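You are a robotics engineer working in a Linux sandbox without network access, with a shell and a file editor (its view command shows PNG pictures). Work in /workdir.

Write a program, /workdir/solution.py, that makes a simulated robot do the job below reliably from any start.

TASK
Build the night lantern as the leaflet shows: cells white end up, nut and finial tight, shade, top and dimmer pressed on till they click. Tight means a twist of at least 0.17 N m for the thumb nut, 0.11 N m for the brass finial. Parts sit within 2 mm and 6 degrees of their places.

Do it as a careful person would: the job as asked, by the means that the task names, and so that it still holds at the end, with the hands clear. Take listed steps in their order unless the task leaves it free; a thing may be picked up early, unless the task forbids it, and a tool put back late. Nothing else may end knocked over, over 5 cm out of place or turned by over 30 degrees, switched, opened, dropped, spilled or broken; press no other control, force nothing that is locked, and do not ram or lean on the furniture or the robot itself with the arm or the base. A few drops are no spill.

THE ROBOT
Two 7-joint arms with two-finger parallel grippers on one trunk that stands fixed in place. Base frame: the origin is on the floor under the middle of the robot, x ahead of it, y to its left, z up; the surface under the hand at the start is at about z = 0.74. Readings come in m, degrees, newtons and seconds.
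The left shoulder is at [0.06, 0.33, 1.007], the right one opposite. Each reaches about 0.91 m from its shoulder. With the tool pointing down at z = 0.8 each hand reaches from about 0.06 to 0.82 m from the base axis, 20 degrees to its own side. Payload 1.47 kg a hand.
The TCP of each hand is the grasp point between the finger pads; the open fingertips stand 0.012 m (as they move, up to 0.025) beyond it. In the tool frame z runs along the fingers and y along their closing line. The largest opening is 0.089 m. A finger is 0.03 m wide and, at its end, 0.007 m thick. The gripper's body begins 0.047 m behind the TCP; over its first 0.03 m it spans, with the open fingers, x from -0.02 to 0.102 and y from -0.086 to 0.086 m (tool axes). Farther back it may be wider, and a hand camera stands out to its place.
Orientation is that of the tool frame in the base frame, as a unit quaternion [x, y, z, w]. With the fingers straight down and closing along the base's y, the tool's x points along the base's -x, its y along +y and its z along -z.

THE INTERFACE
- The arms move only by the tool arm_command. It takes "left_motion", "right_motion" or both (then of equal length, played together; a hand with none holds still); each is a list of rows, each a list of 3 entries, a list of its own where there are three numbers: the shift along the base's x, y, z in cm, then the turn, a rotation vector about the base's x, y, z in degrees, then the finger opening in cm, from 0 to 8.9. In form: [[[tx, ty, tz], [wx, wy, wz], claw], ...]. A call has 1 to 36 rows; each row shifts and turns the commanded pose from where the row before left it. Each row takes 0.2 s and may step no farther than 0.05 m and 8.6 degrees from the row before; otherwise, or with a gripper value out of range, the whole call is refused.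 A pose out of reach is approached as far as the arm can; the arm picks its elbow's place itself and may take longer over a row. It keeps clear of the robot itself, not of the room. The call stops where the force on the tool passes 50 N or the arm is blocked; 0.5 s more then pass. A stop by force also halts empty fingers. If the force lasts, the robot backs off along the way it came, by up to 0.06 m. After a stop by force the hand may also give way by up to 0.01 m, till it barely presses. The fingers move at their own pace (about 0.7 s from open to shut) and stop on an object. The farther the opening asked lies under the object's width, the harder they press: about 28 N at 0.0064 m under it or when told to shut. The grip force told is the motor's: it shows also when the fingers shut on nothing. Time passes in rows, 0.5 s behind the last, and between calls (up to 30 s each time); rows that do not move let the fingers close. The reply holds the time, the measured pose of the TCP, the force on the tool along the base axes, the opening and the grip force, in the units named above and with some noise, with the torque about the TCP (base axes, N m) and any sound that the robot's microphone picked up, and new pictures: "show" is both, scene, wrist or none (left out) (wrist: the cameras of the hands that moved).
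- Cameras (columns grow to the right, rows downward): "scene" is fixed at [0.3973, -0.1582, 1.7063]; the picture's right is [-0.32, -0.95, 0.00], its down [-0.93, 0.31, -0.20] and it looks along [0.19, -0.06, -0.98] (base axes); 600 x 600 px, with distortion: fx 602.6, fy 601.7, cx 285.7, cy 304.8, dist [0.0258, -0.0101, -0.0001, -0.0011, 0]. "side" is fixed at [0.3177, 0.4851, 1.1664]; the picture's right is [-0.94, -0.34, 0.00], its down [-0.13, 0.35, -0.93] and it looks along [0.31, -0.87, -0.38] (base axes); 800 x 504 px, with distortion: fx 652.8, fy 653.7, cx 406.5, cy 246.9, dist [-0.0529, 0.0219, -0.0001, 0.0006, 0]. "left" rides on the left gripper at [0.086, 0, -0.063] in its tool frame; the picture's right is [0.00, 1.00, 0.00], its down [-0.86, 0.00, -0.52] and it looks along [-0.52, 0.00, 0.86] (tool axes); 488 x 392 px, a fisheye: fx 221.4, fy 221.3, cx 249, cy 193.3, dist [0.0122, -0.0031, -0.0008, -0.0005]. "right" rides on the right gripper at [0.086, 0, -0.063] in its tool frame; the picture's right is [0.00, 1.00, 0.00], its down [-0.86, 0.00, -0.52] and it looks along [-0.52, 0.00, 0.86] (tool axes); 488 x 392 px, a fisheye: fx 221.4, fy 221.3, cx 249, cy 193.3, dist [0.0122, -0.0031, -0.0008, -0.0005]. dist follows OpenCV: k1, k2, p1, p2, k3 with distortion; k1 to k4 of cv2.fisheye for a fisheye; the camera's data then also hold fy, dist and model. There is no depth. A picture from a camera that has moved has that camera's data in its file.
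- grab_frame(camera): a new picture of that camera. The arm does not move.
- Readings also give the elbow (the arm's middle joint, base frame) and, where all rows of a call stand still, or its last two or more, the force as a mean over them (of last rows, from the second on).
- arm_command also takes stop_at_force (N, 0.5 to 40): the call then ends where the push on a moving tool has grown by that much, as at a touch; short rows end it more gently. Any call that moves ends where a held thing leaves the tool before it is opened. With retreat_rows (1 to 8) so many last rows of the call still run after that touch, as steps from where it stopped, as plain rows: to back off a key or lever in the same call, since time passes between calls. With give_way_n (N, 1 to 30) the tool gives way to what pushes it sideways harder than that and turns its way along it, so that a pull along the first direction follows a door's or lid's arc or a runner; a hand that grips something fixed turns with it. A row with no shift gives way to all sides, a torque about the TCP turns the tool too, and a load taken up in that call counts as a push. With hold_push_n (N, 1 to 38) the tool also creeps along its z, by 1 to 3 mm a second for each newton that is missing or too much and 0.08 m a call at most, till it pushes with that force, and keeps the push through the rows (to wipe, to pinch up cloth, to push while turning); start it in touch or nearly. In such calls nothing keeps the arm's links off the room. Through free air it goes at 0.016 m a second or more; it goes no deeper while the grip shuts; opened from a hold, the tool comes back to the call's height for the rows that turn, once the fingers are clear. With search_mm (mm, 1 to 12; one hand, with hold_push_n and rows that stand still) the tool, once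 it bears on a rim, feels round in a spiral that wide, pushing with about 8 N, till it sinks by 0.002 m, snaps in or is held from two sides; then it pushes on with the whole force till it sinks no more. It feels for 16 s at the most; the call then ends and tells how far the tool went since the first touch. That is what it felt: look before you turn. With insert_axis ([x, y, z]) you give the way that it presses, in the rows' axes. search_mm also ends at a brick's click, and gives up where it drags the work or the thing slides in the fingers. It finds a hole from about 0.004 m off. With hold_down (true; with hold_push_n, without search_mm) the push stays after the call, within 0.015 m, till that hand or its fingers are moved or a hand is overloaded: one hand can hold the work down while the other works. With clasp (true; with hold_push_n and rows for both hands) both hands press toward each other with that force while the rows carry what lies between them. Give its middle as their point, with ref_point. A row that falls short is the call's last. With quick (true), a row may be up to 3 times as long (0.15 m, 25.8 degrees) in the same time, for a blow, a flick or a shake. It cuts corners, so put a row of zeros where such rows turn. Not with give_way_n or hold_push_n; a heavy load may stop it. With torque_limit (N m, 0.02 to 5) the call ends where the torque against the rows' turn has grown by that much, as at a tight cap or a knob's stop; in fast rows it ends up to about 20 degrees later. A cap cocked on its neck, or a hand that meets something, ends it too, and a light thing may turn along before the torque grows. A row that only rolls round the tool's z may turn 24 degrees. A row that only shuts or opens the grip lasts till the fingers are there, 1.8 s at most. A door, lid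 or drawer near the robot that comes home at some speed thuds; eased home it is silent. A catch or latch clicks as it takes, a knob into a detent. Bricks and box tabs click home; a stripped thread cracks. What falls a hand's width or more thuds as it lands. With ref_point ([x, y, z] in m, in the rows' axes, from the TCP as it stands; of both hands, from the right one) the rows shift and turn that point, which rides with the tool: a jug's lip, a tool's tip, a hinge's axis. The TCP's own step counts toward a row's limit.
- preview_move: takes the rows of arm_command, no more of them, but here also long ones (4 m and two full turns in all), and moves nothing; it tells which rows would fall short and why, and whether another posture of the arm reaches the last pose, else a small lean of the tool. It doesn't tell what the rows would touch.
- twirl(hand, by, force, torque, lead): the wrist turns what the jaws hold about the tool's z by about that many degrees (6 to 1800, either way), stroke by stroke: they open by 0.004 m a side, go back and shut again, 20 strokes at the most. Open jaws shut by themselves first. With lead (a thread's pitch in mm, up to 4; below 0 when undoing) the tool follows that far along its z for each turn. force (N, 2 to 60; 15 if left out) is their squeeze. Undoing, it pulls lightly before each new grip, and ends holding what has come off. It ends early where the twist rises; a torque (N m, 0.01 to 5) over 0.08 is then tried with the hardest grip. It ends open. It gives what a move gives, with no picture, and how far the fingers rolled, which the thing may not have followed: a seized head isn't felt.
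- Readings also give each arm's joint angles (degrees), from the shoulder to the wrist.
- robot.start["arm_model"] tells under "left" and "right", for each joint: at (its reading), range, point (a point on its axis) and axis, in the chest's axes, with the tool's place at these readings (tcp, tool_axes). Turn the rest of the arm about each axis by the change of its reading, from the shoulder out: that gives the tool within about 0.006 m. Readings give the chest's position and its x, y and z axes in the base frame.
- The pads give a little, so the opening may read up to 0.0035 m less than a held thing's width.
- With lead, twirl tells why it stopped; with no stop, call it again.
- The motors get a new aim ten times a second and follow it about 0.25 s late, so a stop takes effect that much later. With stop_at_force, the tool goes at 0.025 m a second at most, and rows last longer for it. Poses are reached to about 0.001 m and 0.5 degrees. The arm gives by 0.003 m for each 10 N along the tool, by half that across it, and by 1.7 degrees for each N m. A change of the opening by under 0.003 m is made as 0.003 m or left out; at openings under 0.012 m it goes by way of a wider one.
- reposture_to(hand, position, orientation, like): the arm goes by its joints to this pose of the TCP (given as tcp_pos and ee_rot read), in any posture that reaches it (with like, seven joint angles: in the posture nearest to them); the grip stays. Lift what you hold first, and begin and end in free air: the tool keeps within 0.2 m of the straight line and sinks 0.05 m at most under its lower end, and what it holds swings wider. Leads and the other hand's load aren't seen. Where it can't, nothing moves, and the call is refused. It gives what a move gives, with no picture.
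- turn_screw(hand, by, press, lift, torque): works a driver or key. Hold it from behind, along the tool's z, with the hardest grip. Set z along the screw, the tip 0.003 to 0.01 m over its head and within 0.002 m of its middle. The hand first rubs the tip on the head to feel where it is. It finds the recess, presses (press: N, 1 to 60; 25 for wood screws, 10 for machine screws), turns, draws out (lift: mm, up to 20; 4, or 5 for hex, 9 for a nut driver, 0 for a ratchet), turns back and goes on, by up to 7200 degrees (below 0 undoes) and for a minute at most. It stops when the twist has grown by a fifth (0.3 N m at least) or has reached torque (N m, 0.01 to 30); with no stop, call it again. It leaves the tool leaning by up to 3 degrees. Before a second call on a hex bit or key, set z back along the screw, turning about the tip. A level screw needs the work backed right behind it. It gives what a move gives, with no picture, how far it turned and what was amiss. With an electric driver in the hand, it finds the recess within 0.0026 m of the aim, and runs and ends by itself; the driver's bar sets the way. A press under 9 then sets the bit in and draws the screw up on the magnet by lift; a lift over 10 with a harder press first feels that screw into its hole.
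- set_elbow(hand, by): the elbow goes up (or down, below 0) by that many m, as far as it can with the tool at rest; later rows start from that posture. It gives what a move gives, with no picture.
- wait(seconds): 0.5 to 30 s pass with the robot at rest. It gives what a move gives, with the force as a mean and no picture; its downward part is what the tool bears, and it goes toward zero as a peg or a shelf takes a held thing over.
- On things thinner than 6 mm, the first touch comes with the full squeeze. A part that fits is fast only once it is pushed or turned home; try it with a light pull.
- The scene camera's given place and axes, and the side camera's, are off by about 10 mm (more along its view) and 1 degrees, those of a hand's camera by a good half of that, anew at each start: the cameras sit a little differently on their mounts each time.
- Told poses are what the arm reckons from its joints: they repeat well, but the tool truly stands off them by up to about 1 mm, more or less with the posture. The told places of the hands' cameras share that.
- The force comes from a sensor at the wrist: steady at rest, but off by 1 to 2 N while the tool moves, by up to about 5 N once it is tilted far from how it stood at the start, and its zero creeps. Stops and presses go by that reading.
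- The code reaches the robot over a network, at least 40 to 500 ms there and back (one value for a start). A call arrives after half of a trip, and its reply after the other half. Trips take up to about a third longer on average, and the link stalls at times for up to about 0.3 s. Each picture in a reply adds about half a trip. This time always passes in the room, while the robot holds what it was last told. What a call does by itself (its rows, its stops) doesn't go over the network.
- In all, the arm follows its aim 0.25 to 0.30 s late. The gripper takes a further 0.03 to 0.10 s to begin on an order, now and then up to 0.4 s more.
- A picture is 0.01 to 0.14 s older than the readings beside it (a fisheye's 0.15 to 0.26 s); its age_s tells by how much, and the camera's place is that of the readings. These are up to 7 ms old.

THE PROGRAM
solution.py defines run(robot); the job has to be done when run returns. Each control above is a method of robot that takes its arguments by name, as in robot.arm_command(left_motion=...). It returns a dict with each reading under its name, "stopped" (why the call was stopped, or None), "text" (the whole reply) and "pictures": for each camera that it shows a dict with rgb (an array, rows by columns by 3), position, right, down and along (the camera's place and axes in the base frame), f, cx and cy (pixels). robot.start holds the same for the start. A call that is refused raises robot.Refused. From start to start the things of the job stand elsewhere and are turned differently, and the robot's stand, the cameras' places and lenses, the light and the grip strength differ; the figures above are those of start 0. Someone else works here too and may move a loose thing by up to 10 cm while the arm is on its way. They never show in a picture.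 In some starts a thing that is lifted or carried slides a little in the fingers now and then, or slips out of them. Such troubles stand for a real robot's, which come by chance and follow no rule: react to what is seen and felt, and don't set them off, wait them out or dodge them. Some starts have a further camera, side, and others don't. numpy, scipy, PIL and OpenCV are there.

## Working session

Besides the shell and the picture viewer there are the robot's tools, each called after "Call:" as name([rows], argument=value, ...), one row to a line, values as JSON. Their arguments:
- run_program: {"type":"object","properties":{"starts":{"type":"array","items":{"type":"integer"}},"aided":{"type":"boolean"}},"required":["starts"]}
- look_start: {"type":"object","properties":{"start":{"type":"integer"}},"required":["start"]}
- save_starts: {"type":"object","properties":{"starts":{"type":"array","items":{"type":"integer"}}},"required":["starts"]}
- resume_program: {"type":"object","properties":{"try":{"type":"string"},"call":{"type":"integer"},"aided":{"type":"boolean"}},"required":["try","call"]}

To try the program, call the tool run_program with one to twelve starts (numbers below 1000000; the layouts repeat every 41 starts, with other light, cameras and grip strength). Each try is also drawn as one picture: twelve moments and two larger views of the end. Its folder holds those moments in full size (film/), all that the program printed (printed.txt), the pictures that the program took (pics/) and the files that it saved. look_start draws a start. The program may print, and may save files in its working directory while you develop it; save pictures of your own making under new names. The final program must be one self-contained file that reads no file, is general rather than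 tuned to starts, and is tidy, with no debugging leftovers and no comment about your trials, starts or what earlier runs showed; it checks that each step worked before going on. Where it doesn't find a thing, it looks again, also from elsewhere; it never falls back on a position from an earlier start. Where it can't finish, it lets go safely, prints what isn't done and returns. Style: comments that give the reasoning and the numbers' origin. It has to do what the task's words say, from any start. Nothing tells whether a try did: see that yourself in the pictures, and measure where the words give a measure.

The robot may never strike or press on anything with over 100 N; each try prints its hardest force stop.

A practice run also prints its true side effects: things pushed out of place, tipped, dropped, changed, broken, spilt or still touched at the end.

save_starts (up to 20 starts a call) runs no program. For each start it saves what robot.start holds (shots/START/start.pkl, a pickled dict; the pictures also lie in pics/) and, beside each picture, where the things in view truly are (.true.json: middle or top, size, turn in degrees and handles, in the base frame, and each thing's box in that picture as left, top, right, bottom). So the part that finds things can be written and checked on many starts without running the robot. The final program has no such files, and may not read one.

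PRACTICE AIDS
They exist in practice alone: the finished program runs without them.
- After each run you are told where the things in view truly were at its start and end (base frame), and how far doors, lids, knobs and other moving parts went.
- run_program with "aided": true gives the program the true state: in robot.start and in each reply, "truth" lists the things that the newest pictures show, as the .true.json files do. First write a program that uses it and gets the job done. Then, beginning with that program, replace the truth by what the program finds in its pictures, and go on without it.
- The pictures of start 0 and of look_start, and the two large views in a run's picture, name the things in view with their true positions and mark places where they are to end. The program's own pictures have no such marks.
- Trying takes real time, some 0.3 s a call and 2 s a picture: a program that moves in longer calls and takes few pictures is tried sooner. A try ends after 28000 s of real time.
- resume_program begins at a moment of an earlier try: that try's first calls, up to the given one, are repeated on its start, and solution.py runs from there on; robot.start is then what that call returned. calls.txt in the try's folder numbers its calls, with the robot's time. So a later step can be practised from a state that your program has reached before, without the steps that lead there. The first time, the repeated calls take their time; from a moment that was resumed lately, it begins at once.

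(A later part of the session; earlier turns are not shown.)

Call:
run_program(starts=[82,91,94,89,85,86,92,105], aided=true)

```text
start 82: the program ran to its end; ended at 258 s after 102 calls; force stops 0; side effects: none; picture: runs/031_start82/film.png
truly, at the start (base frame, m): lantern foot middle [0.614, -0.27, 0.783], turned -105.0 degrees; green cell middle [0.458, -0.032, 0.765], turned 168.0 degrees; green cell middle [0.757, -0.073, 0.765], turned 27.0 degrees; green cell middle [0.715, -0.406, 0.765], turned 47.0 degrees; battery barrel middle [0.415, -0.163, 0.766], turned 163.0 degrees; brass collar middle [0.629, -0.132, 0.746], turned 92.0 degrees; light plate middle [0.528, -0.086, 0.747], turned 132.0 degrees; amber filter middle [0.597, -0.414, 0.757], turned -159.0 degrees; thumb nut middle [0.491, -0.321, 0.748], turned 175.0 degrees; lantern shade middle [0.677, -0.464, 0.766], turned 4.0 degrees; lantern top middle [0.755, -0.3, 0.753], turned 81.0 degrees; brass finial middle [0.438, -0.298, 0.754], turned 63.0 degrees; dimmer cap middle [0.754, -0.19, 0.747], turned -52.0 degrees; anchor winch middle [0.525, 0.115, 0.747], turned -90.0 degrees; foremast middle [0.625, 0.115, 0.771], turned -90.0 degrees; deck crane middle [0.525, 0.2, 0.755], turned -90.0 degrees
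truly, at the end (base frame, m): lantern foot middle [0.614, -0.27, 0.783], turned -105.0 degrees; green cell middle [0.634, -0.267, 0.801], turned -63.0 degrees; green cell middle [0.757, -0.073, 0.765], turned 27.0 degrees; green cell middle [0.715, -0.406, 0.765], turned 47.0 degrees; battery barrel middle [0.415, -0.163, 0.766], turned 163.0 degrees; brass collar middle [0.629, -0.132, 0.746], turned 92.0 degrees; light plate middle [0.528, -0.086, 0.747], turned 132.0 degrees; amber filter middle [0.597, -0.414, 0.757], turned -159.0 degrees; thumb nut middle [0.491, -0.321, 0.748], turned 175.0 degrees; lantern shade middle [0.677, -0.464, 0.766], turned 4.0 degrees; lantern top middle [0.755, -0.3, 0.753], turned 81.0 degrees; brass finial middle [0.438, -0.298, 0.754], turned 63.0 degrees; dimmer cap middle [0.754, -0.19, 0.747], turned -52.0 degrees; model hull middle [0.615, 0.356, 0.802], turned -90.0 degrees; crane tower middle [0.525, 0.28, 0.755], turned -90.0 degrees; deck crane middle [0.525, 0.2, 0.755], turned -90.0 degrees
cell: the cell slipped out of the fingers
cell: the hand has no room to get down there
cell: the hand has no room to get down there
cell: the hand has no room to get down there
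cell: the hand has no room to get down there
['cell', 'cell', 'cell', 'barrel', 'dimmer', 'collar', 'plate', 'nut', 'filter', 'shade', 'top', 'finial']

start 91: the program ran to its end; ended at 426 s after 180 calls; force stops 0; side effects: none; picture: runs/031_start91/film.png
truly, at the start (base frame, m): lantern foot middle [0.568, -0.213, 0.783], turned -88.0 degrees; green cell middle [0.356, -0.042, 0.765], turned 18.0 degrees; green cell middle [0.474, -0.068, 0.765], turned 111.0 degrees; green cell middle [0.617, -0.299, 0.765], turned -158.0 degrees; battery barrel middle [0.564, -0.035, 0.766], turned -153.0 degrees; brass collar middle [0.37, -0.126, 0.746], turned -44.0 degrees; light plate middle [0.467, 0.046, 0.747], turned 112.0 degrees; amber filter middle [0.674, -0.279, 0.757], turned -88.0 degrees; thumb nut middle [0.458, -0.284, 0.748], turned -91.0 degrees; lantern shade middle [0.603, -0.407, 0.766], turned -80.0 degrees; lantern top middle [0.491, -0.491, 0.753], turned 144.0 degrees; brass finial middle [0.559, -0.338, 0.754], turned -70.0 degrees; dimmer cap middle [0.47, -0.209, 0.747], turned 83.0 degrees; anchor winch middle [0.475, 0.115, 0.747], turned -90.0 degrees; foremast middle [0.575, 0.115, 0.771], turned -90.0 degrees; deck crane middle [0.475, 0.2, 0.755], turned -90.0 degrees
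truly, at the end (base frame, m): lantern foot middle [0.568, -0.213, 0.783], turned -88.0 degrees; green cell middle [0.678, -0.233, 0.747], turned 82.0 degrees; green cell middle [0.58, -0.213, 0.781], turned -140.0 degrees; green cell middle [0.562, -0.203, 0.781], turned -35.0 degrees; battery barrel middle [0.564, -0.035, 0.766], turned -153.0 degrees; brass collar middle [0.37, -0.126, 0.746], turned -44.0 degrees; light plate middle [0.467, 0.046, 0.747], turned 112.0 degrees; amber filter middle [0.674, -0.279, 0.757], turned -88.0 degrees; thumb nut middle [0.458, -0.284, 0.748], turned -91.0 degrees; lantern shade middle [0.603, -0.407, 0.766], turned -80.0 degrees; lantern top middle [0.491, -0.491, 0.753], turned 144.0 degrees; brass finial middle [0.559, -0.338, 0.754], turned -70.0 degrees; dimmer cap middle [0.47, -0.209, 0.747], turned 83.0 degrees; model hull middle [0.565, 0.356, 0.802], turned -90.0 degrees; crane tower middle [0.475, 0.28, 0.755], turned -90.0 degrees; deck crane middle [0.475, 0.2, 0.755], turned -90.0 degrees
cell: the cell slipped out of the fingers
cell: the hand cannot get at the cell
cell: the hand cannot get at the cell
cell: the hand cannot get at the cell
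cell: the hand cannot get at the cell
cell: the hand cannot get at the cell
cell: the hand cannot get at the cell
['cell', 'barrel', 'dimmer', 'collar', 'plate', 'nut', 'filter', 'shade', 'top', 'finial']

start 94: the program ran to its end; ended at 430 s after 160 calls; force stops 0; side effects: none; picture: runs/031_start94/film.png
truly, at the start (base frame, m): lantern foot middle [0.54, -0.263, 0.783], turned -49.0 degrees; green cell middle [0.601, 0.018, 0.765], turned -150.0 degrees; green cell middle [0.587, -0.09, 0.765], turned -103.0 degrees; green cell middle [0.426, -0.134, 0.765], turned 179.0 degrees; battery barrel middle [0.654, -0.06, 0.766], turned 49.0 degrees; brass collar middle [0.676, 0.072, 0.746], turned 26.0 degrees; light plate middle [0.727, -0.211, 0.747], turned 73.0 degrees; amber filter middle [0.711, -0.399, 0.757], turned 118.0 degrees; thumb nut middle [0.648, -0.209, 0.748], turned 82.0 degrees; lantern shade middle [0.395, -0.346, 0.766], turned -6.0 degrees; lantern top middle [0.458, -0.422, 0.753], turned -87.0 degrees; brass finial middle [0.527, -0.072, 0.754], turned 110.0 degrees; dimmer cap middle [0.655, -0.436, 0.747], turned 5.0 degrees; anchor winch middle [0.475, 0.115, 0.747], turned -90.0 degrees; foremast middle [0.575, 0.115, 0.771], turned -90.0 degrees; deck crane middle [0.475, 0.2, 0.755], turned -90.0 degrees
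truly, at the end (base frame, m): lantern foot middle [0.54, -0.263, 0.783], turned -49.0 degrees; green cell middle [0.601, 0.018, 0.765], turned -150.0 degrees; green cell middle [0.587, -0.09, 0.765], turned -103.0 degrees; green cell middle [0.65, -0.249, 0.747], turned 143.0 degrees; battery barrel middle [0.654, -0.06, 0.766], turned 49.0 degrees; brass collar middle [0.676, 0.072, 0.746], turned 26.0 degrees; light plate middle [0.727, -0.211, 0.747], turned 73.0 degrees; amber filter middle [0.711, -0.399, 0.757], turned 118.0 degrees; thumb nut middle [0.648, -0.208, 0.748], turned 82.0 degrees; lantern shade middle [0.395, -0.346, 0.766], turned -6.0 degrees; lantern top middle [0.458, -0.422, 0.753], turned -87.0 degrees; brass finial middle [0.527, -0.072, 0.754], turned 110.0 degrees; dimmer cap middle [0.655, -0.436, 0.747], turned 5.0 degrees; model hull middle [0.565, 0.356, 0.802], turned -90.0 degrees; crane tower middle [0.475, 0.28, 0.755], turned -90.0 degrees; deck crane middle [0.475, 0.2, 0.755], turned -90.0 degrees
cell: the cell slipped out of the fingers
cell: the hand cannot get at the cell
cell: the hand cannot get at the cell
cell: the hand cannot get at the cell
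cell: the hand cannot get at the cell
['cell', 'cell', 'cell', 'barrel', 'dimmer', 'collar', 'plate', 'nut', 'filter', 'shade', 'top', 'finial']

start 89: the program ran to its end; ended at 313 s after 126 calls; force stops 0; side effects: none; picture: runs/031_start89/film.png
truly, at the start (base frame, m): lantern foot middle [0.526, -0.178, 0.783], turned -14.0 degrees; green cell middle [0.379, -0.113, 0.765], turned 58.0 degrees; green cell middle [0.693, -0.071, 0.765], turned 111.0 degrees; green cell middle [0.581, -0.418, 0.765], turned -49.0 degrees; battery barrel middle [0.628, -0.022, 0.766], turned -19.0 degrees; brass collar middle [0.511, 0.054, 0.746], turned -164.0 degrees; light plate middle [0.657, -0.253, 0.747], turned -116.0 degrees; amber filter middle [0.57, -0.349, 0.757], turned 177.0 degrees; thumb nut middle [0.656, -0.359, 0.748], turned -179.0 degrees; lantern shade middle [0.757, -0.142, 0.766], turned 27.0 degrees; lantern top middle [0.658, -0.477, 0.753], turned -129.0 degrees; brass finial middle [0.515, -0.334, 0.754], turned 22.0 degrees; dimmer cap middle [0.452, -0.484, 0.747], turned -68.0 degrees; anchor winch middle [0.525, 0.115, 0.747], turned -90.0 degrees; foremast middle [0.625, 0.115, 0.771], turned -90.0 degrees; deck crane middle [0.525, 0.2, 0.755], turned -90.0 degrees
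truly, at the end (base frame, m): lantern foot middle [0.526, -0.178, 0.783], turned -14.0 degrees; green cell middle [0.264, -0.242, 0.747], turned 12.0 degrees; green cell middle [0.693, -0.071, 0.765], turned 111.0 degrees; green cell middle [0.581, -0.418, 0.765], turned -49.0 degrees; battery barrel middle [0.628, -0.022, 0.766], turned -19.0 degrees; brass collar middle [0.511, 0.054, 0.746], turned -164.0 degrees; light plate middle [0.657, -0.253, 0.747], turned -116.0 degrees; amber filter middle [0.57, -0.349, 0.757], turned 177.0 degrees; thumb nut middle [0.656, -0.359, 0.748], turned -179.0 degrees; lantern shade middle [0.757, -0.142, 0.766], turned 27.0 degrees; lantern top middle [0.658, -0.477, 0.753], turned -129.0 degrees; brass finial middle [0.515, -0.334, 0.754], turned 22.0 degrees; dimmer cap middle [0.452, -0.484, 0.747], turned -68.0 degrees; model hull middle [0.615, 0.356, 0.802], turned -90.0 degrees; crane tower middle [0.525, 0.28, 0.755], turned -90.0 degrees; deck crane middle [0.525, 0.2, 0.755], turned -90.0 degrees
cell: the cell slipped out of the fingers
cell: the hand cannot get at the cell
cell: the hand cannot get at the cell
cell: the hand cannot get at the cell
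cell: the hand cannot get at the cell
['cell', 'cell', 'cell', 'barrel', 'dimmer', 'collar', 'plate', 'nut', 'filter', 'shade', 'top', 'finial']

start 85: the program ran to its end; ended at 592 s after 296 calls; force stops 0; side effects: none; picture: runs/031_start85/film.png
truly, at the start (base frame, m): lantern foot middle [0.519, -0.308, 0.783], turned 0.0 degrees; green cell middle [0.628, 0.038, 0.765], turned -145.0 degrees; green cell middle [0.402, -0.028, 0.765], turned -63.0 degrees; green cell middle [0.5, -0.154, 0.765], turned 145.0 degrees; battery barrel middle [0.445, 0.09, 0.766], turned -146.0 degrees; brass collar middle [0.658, 0.105, 0.746], turned 175.0 degrees; light plate middle [0.599, -0.126, 0.747], turned -46.0 degrees; amber filter middle [0.726, -0.077, 0.757], turned 164.0 degrees; thumb nut middle [0.382, -0.208, 0.748], turned -80.0 degrees; lantern shade middle [0.711, -0.179, 0.766], turned 120.0 degrees; lantern top middle [0.718, -0.389, 0.753], turned -138.0 degrees; brass finial middle [0.614, -0.348, 0.754], turned 47.0 degrees; dimmer cap middle [0.697, -0.314, 0.747], turned 178.0 degrees; anchor winch middle [0.475, 0.165, 0.747], turned -90.0 degrees; foremast middle [0.575, 0.165, 0.771], turned -90.0 degrees; deck crane middle [0.475, 0.25, 0.755], turned -90.0 degrees
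truly, at the end (base frame, m): lantern foot middle [0.519, -0.308, 0.783], turned 0.0 degrees; green cell middle [0.53, -0.314, 0.781], turned -115.0 degrees; green cell middle [0.52, -0.296, 0.781], turned 177.0 degrees; green cell middle [0.509, -0.314, 0.781], turned -95.0 degrees; battery barrel middle [0.52, -0.308, 0.782], turned -146.0 degrees; brass collar middle [0.52, -0.308, 0.762], turned 131.0 degrees; light plate middle [0.52, -0.308, 0.815], turned -45.0 degrees; amber filter middle [0.726, -0.077, 0.757], turned 164.0 degrees; thumb nut middle [0.527, -0.306, 0.828], turned 52.0 degrees; lantern shade middle [0.711, -0.179, 0.766], turned 120.0 degrees; lantern top middle [0.718, -0.389, 0.753], turned -138.0 degrees; brass finial middle [0.614, -0.348, 0.754], turned 47.0 degrees; dimmer cap middle [0.519, -0.351, 0.764], turned 115.0 degrees; model hull middle [0.565, 0.406, 0.802], turned -90.0 degrees; crane tower middle [0.475, 0.33, 0.755], turned -90.0 degrees; deck crane middle [0.475, 0.25, 0.755], turned -90.0 degrees
nut: the nut slipped out of the fingers
nut: the nut is not to be seen
nut: the hand has no room to get down there
nut: the hand has no room to get down there
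nut: the hand has no room to get down there
['nut', 'filter', 'shade', 'top', 'finial']

start 86: the program ran to its end; ended at 1522 s after 697 calls; force stops 0; side effects: none; picture: runs/031_start86/film.png
truly, at the start (base frame, m): lantern foot middle [0.599, -0.278, 0.783], turned -90.0 degrees; green cell middle [0.501, -0.174, 0.765], turned -84.0 degrees; green cell middle [0.349, -0.217, 0.765], turned 13.0 degrees; green cell middle [0.43, -0.346, 0.765], turned 175.0 degrees; battery barrel middle [0.736, -0.216, 0.766], turned 68.0 degrees; brass collar middle [0.741, -0.028, 0.746], turned -139.0 degrees; light plate middle [0.618, -0.043, 0.747], turned 87.0 degrees; amber filter middle [0.622, -0.181, 0.757], turned 166.0 degrees; thumb nut middle [0.461, -0.466, 0.748], turned 173.0 degrees; lantern shade middle [0.432, -0.205, 0.766], turned 11.0 degrees; lantern top middle [0.496, -0.338, 0.753], turned 98.0 degrees; brass finial middle [0.601, -0.432, 0.754], turned -159.0 degrees; dimmer cap middle [0.661, -0.507, 0.747], turned -44.0 degrees; anchor winch middle [0.475, 0.065, 0.747], turned -90.0 degrees; foremast middle [0.575, 0.065, 0.771], turned -90.0 degrees; deck crane middle [0.475, 0.15, 0.755], turned -90.0 degrees
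truly, at the end (base frame, m): lantern foot middle [0.598, -0.278, 0.783], turned -91.0 degrees; green cell middle [0.591, -0.288, 0.781], turned 34.0 degrees; green cell middle [0.61, -0.278, 0.781], turned 172.0 degrees; green cell middle [0.591, -0.268, 0.781], turned -68.0 degrees; battery barrel middle [0.597, -0.278, 0.782], turned 64.0 degrees; brass collar middle [0.597, -0.278, 0.762], turned -119.0 degrees; light plate middle [0.598, -0.277, 0.815], turned 82.0 degrees; amber filter middle [0.598, -0.277, 0.834], turned 163.0 degrees; thumb nut middle [0.598, -0.278, 0.825], turned 117.0 degrees; lantern shade middle [0.906, 0.076, 0.765], turned 8.0 degrees; lantern top middle [0.496, -0.338, 0.753], turned 98.0 degrees; brass finial middle [0.601, -0.432, 0.754], turned -158.0 degrees; dimmer cap middle [0.555, -0.277, 0.764], turned 17.0 degrees; model hull middle [0.565, 0.306, 0.802], turned -90.0 degrees; crane tower middle [0.475, 0.23, 0.755], turned -90.0 degrees; deck crane middle [0.475, 0.15, 0.755], turned -90.0 degrees
dimmer: the fingers did not close on the dimmer
collar: the collar slipped out of the fingers
nut: the nut slipped out of the fingers
nut: the fingers met something at the nut
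filter: the filter slipped out of the fingers
shade: the shade slipped out of the fingers
shade: the hand cannot get at the shade
shade: the hand cannot get at the shade
shade: the hand cannot get at the shade
shade: the hand cannot get at the shade
['shade', 'top', 'finial']

start 92: the program ran to its end; ended at 741 s after 305 calls; force stops 0; side effects: none; picture: runs/031_start92/film.png
truly, at the start (base frame, m): lantern foot middle [0.569, -0.144, 0.783], turned -90.0 degrees; green cell middle [0.625, 0.019, 0.765], turned -94.0 degrees; green cell middle [0.575, -0.028, 0.765], turned 30.0 degrees; green cell middle [0.488, -0.201, 0.765], turned -150.0 degrees; battery barrel middle [0.372, 0.021, 0.766], turned -13.0 degrees; brass collar middle [0.688, -0.1, 0.746], turned -158.0 degrees; light plate middle [0.702, 0.095, 0.747], turned -3.0 degrees; amber filter middle [0.43, -0.187, 0.757], turned -82.0 degrees; thumb nut middle [0.487, -0.265, 0.748], turned 165.0 degrees; lantern shade middle [0.659, -0.267, 0.766], turned 65.0 degrees; lantern top middle [0.602, -0.409, 0.753], turned -124.0 degrees; brass finial middle [0.427, -0.25, 0.754], turned 66.0 degrees; dimmer cap middle [0.566, -0.247, 0.747], turned -6.0 degrees; anchor winch middle [0.475, 0.165, 0.747], turned -90.0 degrees; deck crane middle [0.475, 0.25, 0.755], turned -90.0 degrees; foremast middle [0.575, 0.165, 0.771], turned -90.0 degrees
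truly, at the end (base frame, m): lantern foot middle [0.568, -0.145, 0.783], turned -90.0 degrees; green cell middle [0.563, -0.155, 0.781], turned 27.0 degrees; green cell middle [0.562, -0.134, 0.781], turned 152.0 degrees; green cell middle [0.58, -0.144, 0.781], turned 1.0 degrees; battery barrel middle [0.568, -0.144, 0.782], turned -12.0 degrees; brass collar middle [0.568, -0.144, 0.762], turned -159.0 degrees; light plate middle [0.569, -0.144, 0.815], turned -90.0 degrees; amber filter middle [0.43, -0.187, 0.757], turned -82.0 degrees; thumb nut middle [0.558, -0.152, 0.826], turned 162.0 degrees; lantern shade middle [0.659, -0.267, 0.766], turned 65.0 degrees; lantern top middle [0.602, -0.409, 0.753], turned -124.0 degrees; brass finial middle [0.427, -0.25, 0.754], turned 66.0 degrees; dimmer cap middle [0.525, -0.145, 0.764], turned -164.0 degrees; model hull middle [0.565, 0.406, 0.802], turned -90.0 degrees; crane tower middle [0.475, 0.33, 0.755], turned -90.0 degrees; deck crane middle [0.475, 0.25, 0.755], turned -90.0 degrees
plate: the fingers did not close on the plate
plate: the plate slipped out of the fingers
nut: the nut slipped out of the fingers
nut: the hand has no room to get down there
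nut: the hand has no room to get down there
nut: the hand has no room to get down there
nut: the hand has no room to get down there
['nut', 'filter', 'shade', 'top', 'finial']

start 105: the program ran to its end; ended at 654 s after 285 calls; force stops 0; side effects: none; picture: runs/031_start105/film.png
truly, at the start (base frame, m): lantern foot middle [0.513, -0.28, 0.783], turned 15.0 degrees; green cell middle [0.402, -0.053, 0.765], turned -33.0 degrees; green cell middle [0.459, -0.157, 0.765], turned 2.0 degrees; green cell middle [0.414, -0.263, 0.765], turned 150.0 degrees; battery barrel middle [0.515, -0.058, 0.766], turned 5.0 degrees; brass collar middle [0.661, -0.048, 0.746], turned -157.0 degrees; light plate middle [0.709, -0.32, 0.747], turned -75.0 degrees; amber filter middle [0.659, -0.198, 0.757], turned 122.0 degrees; thumb nut middle [0.481, -0.384, 0.748], turned 155.0 degrees; lantern shade middle [0.644, -0.479, 0.766], turned -150.0 degrees; lantern top middle [0.544, -0.449, 0.753], turned 26.0 degrees; brass finial middle [0.622, -0.34, 0.754], turned 25.0 degrees; dimmer cap middle [0.603, -0.117, 0.747], turned 53.0 degrees; anchor winch middle [0.475, 0.115, 0.747], turned -90.0 degrees; foremast middle [0.575, 0.115, 0.771], turned -90.0 degrees; deck crane middle [0.475, 0.2, 0.755], turned -90.0 degrees
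truly, at the end (base frame, m): lantern foot middle [0.514, -0.28, 0.783], turned 15.0 degrees; green cell middle [0.525, -0.283, 0.781], turned 87.0 degrees; green cell middle [0.505, -0.288, 0.781], turned 121.0 degrees; green cell middle [0.51, -0.268, 0.781], turned 45.0 degrees; battery barrel middle [0.514, -0.28, 0.782], turned 4.0 degrees; brass collar middle [0.514, -0.28, 0.762], turned -155.0 degrees; light plate middle [0.513, -0.28, 0.815], turned -75.0 degrees; amber filter middle [0.659, -0.198, 0.757], turned 122.0 degrees; thumb nut middle [0.509, -0.266, 0.828], turned -98.0 degrees; lantern shade middle [0.644, -0.479, 0.766], turned -150.0 degrees; lantern top middle [0.544, -0.449, 0.753], turned 26.0 degrees; brass finial middle [0.622, -0.34, 0.754], turned 25.0 degrees; dimmer cap middle [0.525, -0.322, 0.764], turned -21.0 degrees; model hull middle [0.565, 0.356, 0.802], turned -90.0 degrees; crane tower middle [0.475, 0.28, 0.755], turned -90.0 degrees; deck crane middle [0.475, 0.2, 0.755], turned -90.0 degrees
dimmer: it has slid in the fingers
dimmer: it has slid in the fingers
nut: the nut slipped out of the fingers
nut: the hand has no room to get down there
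nut: the hand has no room to get down there
nut: the hand has no room to get down there
nut: the hand has no room to get down there
['nut', 'filter', 'shade', 'top', 'finial']
```

```bash
cd /workdir; cp solution.py /tmp/sol_031.py; rm -rf /tmp/src_031; cp -r src /tmp/src_031; wc -l src/*.py; ls runs | tail -20; cat src/k_handle.py
```

```text
    49 src/a_head.py
    68 src/c2_parts.py
   144 src/c_shape.py
   181 src/d_view.py
   165 src/e_fit.py
   162 src/f_find.py
   113 src/g_room.py
   135 src/h_arm.py
   270 src/i_motion.py
   202 src/j_survey.py
   156 src/k_handle.py
    52 src/k_helper.py
   380 src/l_build.py
  2077 total
027_start64
027_start68
028_start50
029_start50
030_start111
030_start41
030_start42
030_start47
030_start55
030_start58
030_start62
030_start66
031_start105
031_start82
031_start85
031_start86
031_start89
031_start91
031_start92
031_start94


FINGER_ROOM = 0.012  # the fingers open this much wider than the part that they go round
RELEASE = 0.008  # and this much to let go of it


class Handler:
    """Picks parts up, watches them in the fingers and sets them down."""

    def __init__(self, arm, scout):
        self.arm, self.scout, self.room = arm, scout, arm.room

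    @staticmethod
    def grasp(thing, side, lean=0.0, offset=0.0):
        """The tool's pose that has the part's axis 4 mm behind the fingertips and `offset` along the tool's x."""
        fit, axes = FITS[thing.name], tool_axes(side, lean)
        point, (sine, cosine) = thing.placed(UP * (fit.tips + 0.004)), np.abs(axes[2, [0, 2]])
        room = point[2] - TABLE_Z - 0.002 - 0.004 * cosine  # the fingers stay 2 mm off the table
        if lean:  # they take a low part near their low corner
            offset = -np.sign(lean) * np.clip(0.015 - room / sine, 0, 0.011)
        lift = max(0, (0.015 - abs(offset)) * sine - room)
        return point + UP * lift - axes @ [offset, 0, tip_reach(fit.width) - 0.004], axes

    @staticmethod
    def opening_for(thing):
        return FINGER_ROOM + (2 * thing.shape.radius if thing.tilt > 5 else FITS[thing.name].width)

    def has_room(self, thing):
        """Whether the upright hand would fit round a standing part."""
        skin, poses = hand_skin(self.opening_for(thing)), (self.grasp(thing, side) for side in range(0, 360, 30))
        return any(self.room.headroom(skin @ axes.T + position, 0.012) >= 0 for position, axes in poses)

    def plan_grasp(self, thing, leans, offset):
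        for lean in leans:
            sides = self.arm.sides()
            if 5 < thing.tilt < 175:  # across its axis, and so that leaning the other way raises it
                sides = [bearing(thing.axis) + 180 * (lean > 0)]
            poses = [self.grasp(thing, side, lean, offset) for side in sides]
            try:
                i, top, joints = self.arm.way_down(poses, self.opening_for(thing), [thing], self.room.tallest + CARRY_MARGIN + 2 * MM)
                return sides[i], lean, top, joints
            except NoWay:
                continue
        raise NoWay(f"the hand cannot get at the {thing.name}")

    def pick(self, thing, leans=(0,), offset=0.0):
        arm = self.arm
        side, lean, _, _ = self.plan_grasp(thing, leans, offset)
        arm.spread(self.opening_for(thing))
        self.scout.sight(thing, side)
        side, lean, top, joints = self.plan_grasp(thing, leans, offset)
        position, axes = self.grasp(thing, side, lean, offset)
        arm.travel(top, axes, joints)
        self.take(thing, position)
        arm.rise()

    def take(self, thing, position):
        """Sink to a position with the fingers round the thing, and close them."""
        arm = self.arm
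        if arm.move(position, stop_at_force=4)["stopped"]:
            if arm.force[1] > 2:  # a push from the wall's side
                self.room.nearer += 4 * MM
            raise Astray(f"the fingers met something at the {thing.name}")
        self.close_on(thing)

    def close_on(self, thing):
        arm = self.arm
        arm.grip(0)
        note("grip", thing.name, round(arm.side), round(angle_between(arm.axes[:, 2], -UP) / 5) * 5, arm.opening / MM)
        self.room.things = [t for t in self.room.things if t is not thing]
        if not FITS[thing.name].width - 4 * MM < arm.opening < 2 * thing.shape.radius + 2 * MM:  # the pads give by up to 3.5 mm
            self.scout.missed = thing.axis
            raise Astray(f"the fingers did not close on the {thing.name}")
        # They have pushed it to their middle.
        thing.position = thing.position - arm.axes[:, 1] * ((thing.position - arm.position) @ arm.axes[:, 1])
        self.scout.missed = np.zeros(3)
        arm.take_as_load(thing)

    def check_load(self):
        """Look whether the load is held as it should be, and take a slide along the fingers into its pose."""
        arm, view = self.arm, self.arm.look()
        slide, contrast = shift_along(arm.carried(), view, arm.axes[:, 2], self.room.things)
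        if abs(slide) > 1.5 * MM:  # the fit's own scatter
            arm.load.position[2] += slide
        return contrast > 0.07  # the black dimmer gives 0.12 and more, a part that is held askew 0.03

    def let_go(self):
        """Open the fingers and return the part where it was held."""
        arm = self.arm
        if arm.force[2] > 2:  # or the hand would spring down
            arm.rows(still=5, hold_push_n=1)
        thing, arm.load = arm.carried(), None
        arm.grip(arm.load_width + RELEASE)
        arm.aim, arm.aim_axes = arm.position, arm.axes
        self.room.things.append(thing)
        return thing

    def set_down(self, near):
        """Put the load on a bare spot in easy reach, as upright as the hand can lean."""
        arm, scout = self.arm, self.scout
        radius, axis = arm.load.shape.radius, arm.load.axis
        upright = np.degrees(np.arctan2(axis[0], -axis[2]))  # the lean at which it would stand
        leans = [lean for lean in np.linspace(upright, 0, 1 + int(abs(upright) / 8)) if -41 < lean < 66]
        spots = (spot for spot in scout.free_spots(radius, near) if self.has_room(Thing(arm.load.name, spot)))
        for lean, spot in product(leans, islice(spots, 10)):
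            try:
                (_, axes), _, _ = self.plan_set_down(spot, lean)
                if scout.is_bare(spot, radius + 0.01, bearing(axes[:, 0])):
                    seen = self.check_load()
                    (position, axes), top, joints = self.plan_set_down(spot, lean)
                    arm.travel(top, axes, joints)
                    break
            except NoWay:
                continue
        else:
            raise NoWay(f"no place to set the {arm.load.name} down")
        if not arm.move(position + UP * 0.004, stop_at_force=3)["stopped"]:
            arm.move(position - UP * 0.016, step=1.5 * MM, stop_at_force=3)
        thing = self.let_go()
        fall = thing.position[2] - TABLE_Z
        note("set down", thing.name, lean, thing.tilt, fall / MM)
        settled = thing.name == "foot" or seen and thing.name not in scout.fallen and thing.tilt < 5 and fall < 5 * MM
        if settled:
            thing.position[2], thing.rotation = TABLE_Z, about_z(bearing(thing.rotation[:, 0]))
        if thing.name == "foot":
            scout.lantern = [thing]
        arm.rise()
        if thing.name == "foot":
            scout.measure_foot()
        if settled:
            return thing
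        self.room.things.remove(thing)
        return scout.hunt(thing.name, [np.r_[thing.middle[:2], TABLE_Z]], thing.axis)

    def plan_set_down(self, spot, lean):
        """The pose in which the load, or a leaning finger first, is about to touch the table, and the way to it."""
        arm, axes = self.arm, tool_axes(0, lean)
        lowest = (arm.skin(arm.load_width) @ axes[2]).min()
        if (arm.load.placed(arm.load.shape.skin) @ axes[2]).min() - lowest > 0.018:
            raise NoWay("it would fall too far")
        poses = []
        for side in arm.sides():
            axes = tool_axes(side, lean)
            poses.append((np.r_[(spot - axes @ arm.load.middle)[:2], TABLE_Z + MM - lowest], axes))
        i, top, joints = arm.way_down(poses, arm.load_width + RELEASE)
        return poses[i], top, joints

    def bring_closer(self, thing):
        """Move a part that the upright hand cannot take or work on, leaning the hand as little as will do."""
        self.pick(thing, leans=(0, 15, -15, 25, -25, 35, -35, 50))
        return self.set_down(thing.position)

    def stand_up(self, thing):
        """Take a fallen part with the hand leaning one way, and put it down leaning the other."""
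        self.pick(thing, leans=(-35, 60, -25, 50, -15, 35, 0, 15))
        return self.set_down(thing.position)
```

```bash
cd /workdir; sed -n 1,420p src/l_build.py
```

```text
# Where to try when a part lands on a rim, in the tool's x and y (mm). The parts have 0.55 to
# 1 mm of play; the fingers centre them along y, so x comes first.
PECKS = [(0, 0), (0.8, 0), (-0.8, 0), (0, 0.8), (0, -0.8), (1.3, 0.7), (-1.3, -0.7), (1.3, -0.7), (-1.3, 0.7)]
TIGHT = {"nut": 0.17, "finial": 0.11}  # N m, as the task gives them
PITCH, TURNS = 1 * MM, 6  # of both threads
LOOSE = ("lower", "let fall")  # parts that only lie in their places
PATIENCE = 10  # troubles in a row with one part before the job is given up


class Builder:
    """Puts the lantern together; the right hand does the work."""

    def __init__(self, robot):
        self.room = Room()
        self.arm, left = Arm(robot, "right", self.room), Arm(robot, "left", self.room)
        self.arm.other, left.other = left, self.arm
        self.scout = Scout(self.arm, [arm.view_in(robot.start) for arm in (self.arm, left)])
        self.handler, self.helper = Handler(self.arm, self.scout), Helper(left)
        self.done = 0  # steps of the leaflet
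        self.offered = False  # whether the next part has been brought over its place

    @property
    def to_do(self):
        return [name for name, _ in STEPS[self.done:]]

    def missing(self, name):
        """Whether fewer such parts are known to be on the table than are still needed."""
        return sum(t.name == name for t in self.scout.loose) < self.to_do.count(name)

    def build(self):
        scout, room = self.scout, self.room
        troubles, look_round = 0, True
        while self.to_do and troubles < PATIENCE:
            name, at = STEPS[self.done]
            self.arm.retries = self.helper.arm.retries = troubles
            try:
                self.clear_hands()
                if look_round:
                    scout.survey(self.to_do, spread=(1.0, 1.0, 0.6, 1.25)[troubles % 4])
                    note("survey", len(scout.loose), len(self.to_do), self.arm.mount / MM)
                    look_round = False
                if len(scout.lantern) == 1 and not scout.easy(scout.foot.position):
                    self.handler.bring_closer(scout.foot)  # the hand could not work all round it there
                if not (troubles and self.missing(name) and self.resume(name, at)):
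                    self.mount(name, at)
                self.done, self.offered, troubles = self.done + 1, False, 0
                room.tallest = SHAPES["shade"].height + 3 * MM  # the foot is no longer a loose thing
            except Trouble as trouble:
                print(f"{name}: {trouble}")
                troubles += 1
                look_round = look_round or isinstance(trouble, Astray) or troubles % 3 == 0
                if isinstance(trouble, Dropped):
                    scout.fallen.add(name)
                if self.offered:  # the part may be left on the lantern, as high as its rim
                    room.things = [t for t in room.things if t in scout.lantern or gap(t, scout.foot) > -0.01]
                    room.unsure = [Thing(name, scout.foot.placed(at * MM + UP * FITS[name].entry))]

    def clear_hands(self):
        """Get the hands empty and up to the height for travel, whatever they were doing."""
        arm = self.arm
        if arm.load is not None and arm.load.name != "foot" and gap(arm.carried(), self.scout.foot) < 0 and self.holds():
            self.room.things.remove(self.handler.let_go())  # pulling harder would lift the lantern
        if arm.load is None and arm.asked == 0:
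            arm.grip(arm.opening + RELEASE)
        arm.rise()
        self.helper.leave()
        if arm.load is not None:
            self.handler.set_down(arm.position)

    def withdraw(self):
        """Leave the hands empty and well clear of everything."""
        arm = self.arm
        with suppress(Trouble):
            self.clear_hands()
        with suppress(Trouble):
            self.helper.leave()
        with suppress(Trouble):
            if arm.load is not None:  # no good place was found for it: put it down where it is
                arm.rows(-UP * (self.height + 0.01), step=5 * MM, stop_at_force=3)
                self.handler.let_go()
                arm.rise()
        with suppress(Trouble):
            arm.travel(np.array([0.38, self.room.wall + 0.25, 1.05]), tool_axes(arm.side))

    def stances(self, name, at):
        """The (side, offset) pairs with which the fingers keep clear of what is on the lantern."""
        arm, foot = self.arm, self.scout.foot
        if name == "collar":  # the fingers end beside the dimmer, not on it
            pin = bearing(foot.rotation @ PIN)
            return [(side, 0.0) for side in arm.sides() if abs(wrap(side - pin, 180)) < 45]
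        if FITS[name].finish == "screw":  # the last joint, which ends near 170 degrees, is wound back for a long turn
            wrists = {side: joints[6] for side in arm.sides() for joints in islice(arm.postures(foot.position + UP * 0.15, tool_axes(side)), 1)}
            return [(side, 0.0) for side in sorted(wrists, key=lambda side: abs(wrists[side] + 110 - 35 * (arm.retries % 3)))]
        if not at.any():
            return [(side, 0.0) for side in arm.sides()]
        # Cells and dimmer are held near the fingers' inner edge, away from the other cells and the barrel.
        outward = bearing(foot.rotation @ at)
        offset, leeway = (7 * MM, (0, 8, -8)) if name == "cell" else (5 * MM, (0, 15, -15, 30, -30))
        return [(outward + flip + degrees, offset if flip else -offset) for flip in (0, 180) for degrees in leeway]

    def plan_stance(self, part, at, offset=None):
        """How the hand stands to hold the part at its place: side, offset, the place above and the joints there."""
        stances = [s for s in self.stances(part.name, at) if offset in (None, s[1])]
        poses = [Handler.grasp(part, side, offset=shift) for side, shift in stances]
        i, top, joints = self.arm.way_down(poses, FITS[part.name].width + FINGER_ROOM, self.scout.lantern + [part])
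        return *stances[i], top, joints

    def seated(self, name, at):
        """The part where it belongs. What guides it may itself stand a little off the foot's axis."""
        fit, scout = FITS[name], self.scout
        guide = next(t for t in scout.lantern if t.name == fit.onto)
        return Thing(name, np.r_[guide.placed(at * MM)[:2], TABLE_Z + fit.seat])

    def sight_lantern(self, name, at, side):
        scout, fit = self.scout, FITS[name]
        view = scout.sight(scout.foot, side, scout.foot.placed(at * MM + UP * fit.entry))
        guide = next(t for t in scout.lantern if t.name == fit.onto)
        if guide is not scout.foot:
            seen = guide.copy()
            contrast = refine(seen, [view], ON_TABLE, [t for t in scout.occluders if t is not guide])
            note("guide", (seen.position - guide.position)[:2] / MM, (seen.position - scout.foot.position)[:2] / MM, contrast)
            if contrast > SEEN:
                guide.position = seen.position
        return view

    def mount(self, name, at):
        """Fetch a part and put it on."""
        arm = self.arm
        note("MOUNT", name)
        part = self.find(name)
        self.offered, self.room.unsure = gap(part, self.scout.foot) < 0, []
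        _, offset, _, _ = self.plan_stance(self.seated(name, at), at)
        self.fetch(part, offset)
        side, _, _, _ = self.plan_stance(self.seated(name, at), at, offset)
        self.sight_lantern(name, at, side)
        seat = self.seated(name, at)
        side, _, top, joints = self.plan_stance(seat, at, offset)
        self.offered = True
        self.approach(name, top, side, joints)
        self.enter(seat)
        self.finish(seat)

    def seek_on_lantern(self, name, at):
        """Look from all round for a part on the lantern; returns it, if seen, and whether it is in line with its seat."""
        scout, fit = self.scout, FITS[name]
        side = self.stances(name, at)[0][0]
        views = [self.sight_lantern(name, at, side)]
        part = self.seated(name, at)
        entry = part.middle + UP * (fit.entry - fit.seat)
        for s in sorted(side + np.array([0, 120, 240]), key=self.arm.wrist_turn):
            with suppress(NoWay):
                views.append(scout.view_from(entry + heading(s) * 0.08 + UP * (0.12 + part.shape.height / 2), [s, s + 30, s - 30]))
        snap(part, views, np.arange(-2 * MM, fit.entry - fit.seat + 4 * MM, MM)[:, None] * FREE[2], scout.lantern)
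        snap(part, views, slides(4 * MM), scout.lantern)
        refine(part, views, FREE[:3], scout.lantern)
        reach = (scout.foot.shape.radius - part.shape.radius) * np.array([1, 1, 0])  # farther out it would fall off
        highest = max(t.position[2] + t.shape.height for t in scout.lantern) - TABLE_Z + part.bound + 4 * MM
        askew = perches(name, entry, scout.foot.position - reach + UP * 0.02, scout.foot.position + reach + UP * highest, views, scout.lantern)
        merit, best = best_fit([part], askew, views, scout.lantern, UP)
        note("on lantern", name, best is part, (best.middle - scout.foot.position) / MM, best.tilt, bearing(best.axis), merit)
        # In line the part scores 0.12 and more, those below it up to 0.11; it is ever likelier here while the table does not show it.
        least = max(0.08, 0.17 - 0.02 * self.arm.retries) + (0 if best is part else 0.05)
        return best if merit > least else None, best is part

    def resume(self, name, at):
        """After a trouble the part may be on the lantern. In line with its seat, it is finished from there."""
        arm, scout, fit = self.arm, self.scout, FITS[name]
        part, in_line = self.seek_on_lantern(name, at)
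        self.room.unsure = []
        if part is None:
            return False
        self.offered, seat = True, self.seated(name, at)
        if not in_line:  # it is fetched like any fallen part
            self.room.things.append(part)
            return False
        if fit.finish in LOOSE and np.linalg.norm(part.position - seat.position) < 2.5 * MM:
            scout.lantern.append(seat)
            self.room.things.append(seat)
            return True
        self.room.things.append(part)
        side, offset, top, joints = self.plan_stance(part, at)
        arm.spread(fit.width + FINGER_ROOM)
        self.approach(name, top, side, joints)
        self.handler.take(part, Handler.grasp(part, side, offset=offset)[0])
        if not self.is_in(seat):
            raise Trouble("it lies on the rim")
        self.finish(seat)
        return True

    def approach(self, name, above, side, joints):
        self.arm.travel(above, tool_axes(side), joints)
        if name == "finial":
            self.helper.hold(self.scout.lantern[-1])

    def finish(self, seat):
        """Take a part that has entered home, and let go of it."""
        arm, finish = self.arm, FITS[seat.name].finish
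        {"lower": self.lower, "let fall": self.lower, "press": self.press, "screw": self.screw}[finish](seat)
        part = self.handler.let_go()
        part.position, part.rotation = seat.position, seat.rotation
        arm.rise()
        self.helper.leave()
        if finish in LOOSE:  # the others have clicked or got tight
            self.inspect(part)
        elif self.room.clicks < self.clicks_due(seat):
            raise Trouble("a snap fit has sprung")
        self.scout.lantern.append(part)

    def find(self, name):
        scout = self.scout
        if self.missing(name):
            return scout.hunt(name, scout.search.hints(name), -scout.missed)
        return min((t for t in scout.loose if t.name == name), key=lambda t: np.linalg.norm(t.position - self.arm.model.shoulder))

    def fetch(self, part, offset):
        """Take a part with the hand upright, standing it up or bringing it closer first where need be."""
        handler = self.handler
        for _ in range(4):  # from upside down it takes two turns, and it may topple again
            if part.tilt > 5:
                part = handler.stand_up(part)
                continue
            try:
                handler.plan_grasp(part, (0,), offset)
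            except NoWay:
                part = handler.bring_closer(part)
            else:
                return handler.pick(part, offset=offset)
        raise Trouble("it cannot be taken upright")

    @property
    def height(self):
        """The load's underside above the table."""
        return self.arm.carried().position[2] - TABLE_Z

    def bring(self, point, **options):
        """Move the load's underside to a point."""
        return self.arm.move(point - self.arm.aim_axes @ self.arm.load.position, **options)

    def enter(self, seat):
        """Get the load past the rim that it has to clear."""
        arm, fit = self.arm, FITS[seat.name]
        if not (self.handler.check_load() and fit.lowest < arm.load.position[2] - tip_reach(fit.width) < fit.highest):
            raise Trouble("it has slid in the fingers")
        entry, axes = seat.position + UP * (fit.entry - fit.seat), arm.aim_axes
        for x, y in PECKS:
            place = entry + axes @ [x * MM, y * MM, 0]
            if self.bring(place + UP * 0.005, stop_at_force=3)["stopped"]:
                raise Trouble("it met something on the way down")
            if self.bring(place - UP * 0.005, step=1 * MM, stop_at_force=2.5)["stopped"]:
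                if seat.name == "dimmer" and not self.is_in(seat):
                    arm.rows(still=6, hold_push_n=8, search_mm=3)  # this push would tip a wider or taller part in the fingers
                else:
                    arm.rows(still=3, hold_push_n=3)  # a chamfer may still draw it in
            note("peck", x, y, (arm.carried().position - entry) / MM, arm.force)
            if self.is_in(seat):
                return
            arm.go(arm.aim + UP * (fit.entry + 0.007 - self.height), axes)
        if seat.name == "dimmer" and seat.name in self.scout.fallen:  # it looks the same upside down, so that is what it is
            arm.load.move(np.r_[0, 0, 0, np.pi, 0, 0])
        raise Trouble("it does not go in")

    def is_in(self, seat):
        """Whether the load has sunk past its rim or, if it has a thread, whether that holds."""
        fit = FITS[seat.name]
        if fit.finish != "screw":
            return self.height < fit.entry - 0.002
        self.stroke(seat, 165, hold_push_n=4, torque_limit=0.1)  # a thread that has only just caught comes off at a pull
        return self.holds()

    def holds(self):
        """Whether the load resists a pull of 3.5 N; the foot weighs 8.6 N."""
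        arm, before = self.arm, self.height
        for _ in range(20):  # the arm springs by 0.7 mm for each newton, and it may be pushing still
            arm.rows(UP * 1.5 * MM, still=2)
            if self.height > before + 2 * MM or arm.force[2] < -3.5:
                break
        note("pull", (self.height - before) / MM, self.height / MM, arm.force)
        return self.height < before + 2 * MM

    def lower(self, seat):
        arm, fit = self.arm, FITS[seat.name]
        # Over the collar's seat the palm would meet the post, so the collar falls the last 5 mm.
        end = fit.seat + 0.005 if fit.finish == "let fall" else fit.seat
        arm.rows(UP * (end - self.height - (0.003 if fit.finish == "lower" else 0)), step=3 * MM, stop_at_force=4)
        note("lowered", self.height / MM - end / MM, arm.force)
        if self.height > end + 0.006:  # less may be a slide in the fingers; the look afterwards tells
            raise Trouble("it stopped short of its seat")

    def clicks_due(self, seat):
        return sum(FITS[t.name].finish == "press" for t in self.scout.lantern + [seat])

    def press(self, seat):
        """Push ever harder until every snap fit up to this part has clicked, also one that has sprung again."""
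        room, due = self.room, self.clicks_due(seat)
        arm = self.helper.arm if seat.name == "finial" else self.arm  # the finial would slide in the fingers
        for force in (12, 18, 24, 30):
            if room.clicks < due:
                arm.rows(still=6, hold_push_n=force, insert_axis=[0, 0, -1])
                note("press", force, self.height / MM - FITS[seat.name].seat / MM, arm.force, room.clicks)
        if room.clicks < due and not self.holds():  # two clicks may have sounded as one
            raise Trouble("it did not click")
        room.clicks = due

    def screw(self, seat):
        """Run it down in long strokes, then tighten it slowly."""
        left, turned = min(self.height - FITS[seat.name].seat, TURNS * PITCH), 0.0
        while True:
            self.regrip(seat, max(0, left - PITCH * turned / 360))
            reply, degrees = self.stroke(seat, 315, hold_push_n=4, torque_limit=0.1)
            turned += degrees
            note("stroke", degrees, turned, self.height / MM, reply["right_moment"], reply["stopped"])
            if reply["stopped"]:
                break
            if turned > 1.5 * TURNS * 360:
                raise Trouble("it turns without getting tight")
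        if not (self.tighten(seat, 1.4) or self.tighten(seat, 1.25)):
            raise Trouble("it does not get tight")

    def tighten(self, seat, margin):
        """Turn by 4 degrees at a time; returns whether the wrist has felt the margin times the twist asked.

        Part of that twist may be rubbing, so it goes on for 30 degrees more, or up to twice the twist asked.
        The foot's own weight keeps it from turning along. A harder push would slide the fingers down."""
        arm = self.arm
        zero, twists, felt = self.regrip(seat, 0), [0.0], [0.0]
        for _ in range(int(min(160, arm.roll_room(1, arm.load_width, self.scout.lantern)) / 4)):
            self.press(seat)
            arm.rows(swing=arm.aim_axes[:, 2] * np.radians(4), still=1, hold_push_n=2)
            note("twist", arm.twist - zero, arm.opening / MM, self.height / MM, arm.force)
            twists.append((arm.twist - zero) / TIGHT[seat.name])
            felt.append(np.mean(twists[-2:]))  # single readings scatter by 0.03 N m
            if felt[-1] > 2 or max(felt[:-7], default=0) > margin:
                break
        return max(felt) > margin

    def stroke(self, seat, most, **options):
        """Turn the load clockwise. The jolt of a thread catching can spring the shade, which would then turn along."""
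        arm = self.arm
        self.press(seat)
        room = arm.roll_room(1, arm.load_width, self.scout.lantern)
        if not room:
            raise NoWay("the wrist has no room to turn")
        reply, degrees = arm.roll(min(most, room), **options)
        self.press(seat)
        return reply, degrees

    def regrip(self, seat, height):
        """Let go, turn the hand back and take hold again; steps of 45 degrees land on the nut's flats.

        The thread has drawn the hand toward its axis, so the hand stays over the place where it let go.
        Returns the twist that the wrist reads with the fingers free."""
        arm, part = self.arm, self.handler.let_go()
        part.position[2], part.rotation = seat.position[2] + height, seat.rotation
        arm.go(*Handler.grasp(part, arm.side))
        back = arm.roll_room(-1, arm.asked, self.scout.lantern + [part]) // 45 * 45
        if back:
            arm.roll(-back)
            arm.go(*Handler.grasp(part, arm.side))
        zero = arm.twist
        self.handler.close_on(part)
        return zero

    def inspect(self, part):
        """Look whether a part that has been let go lies in its place."""
        rise, contrast = shift_along(part, self.arm.look(), UP, [t for t in self.room.things if t is not part])
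        if contrast < SEEN or not -6 * MM < rise < 3 * MM:
            raise Trouble("it does not lie in its place")


def run(robot):
    builder = Builder(robot)
    try:
        builder.build()
    except Trouble as trouble:
        print(trouble)
    finally:
        builder.withdraw()
    print(f"Not done: {', '.join(builder.to_do)}." if builder.to_do else "The lantern is built.")
```

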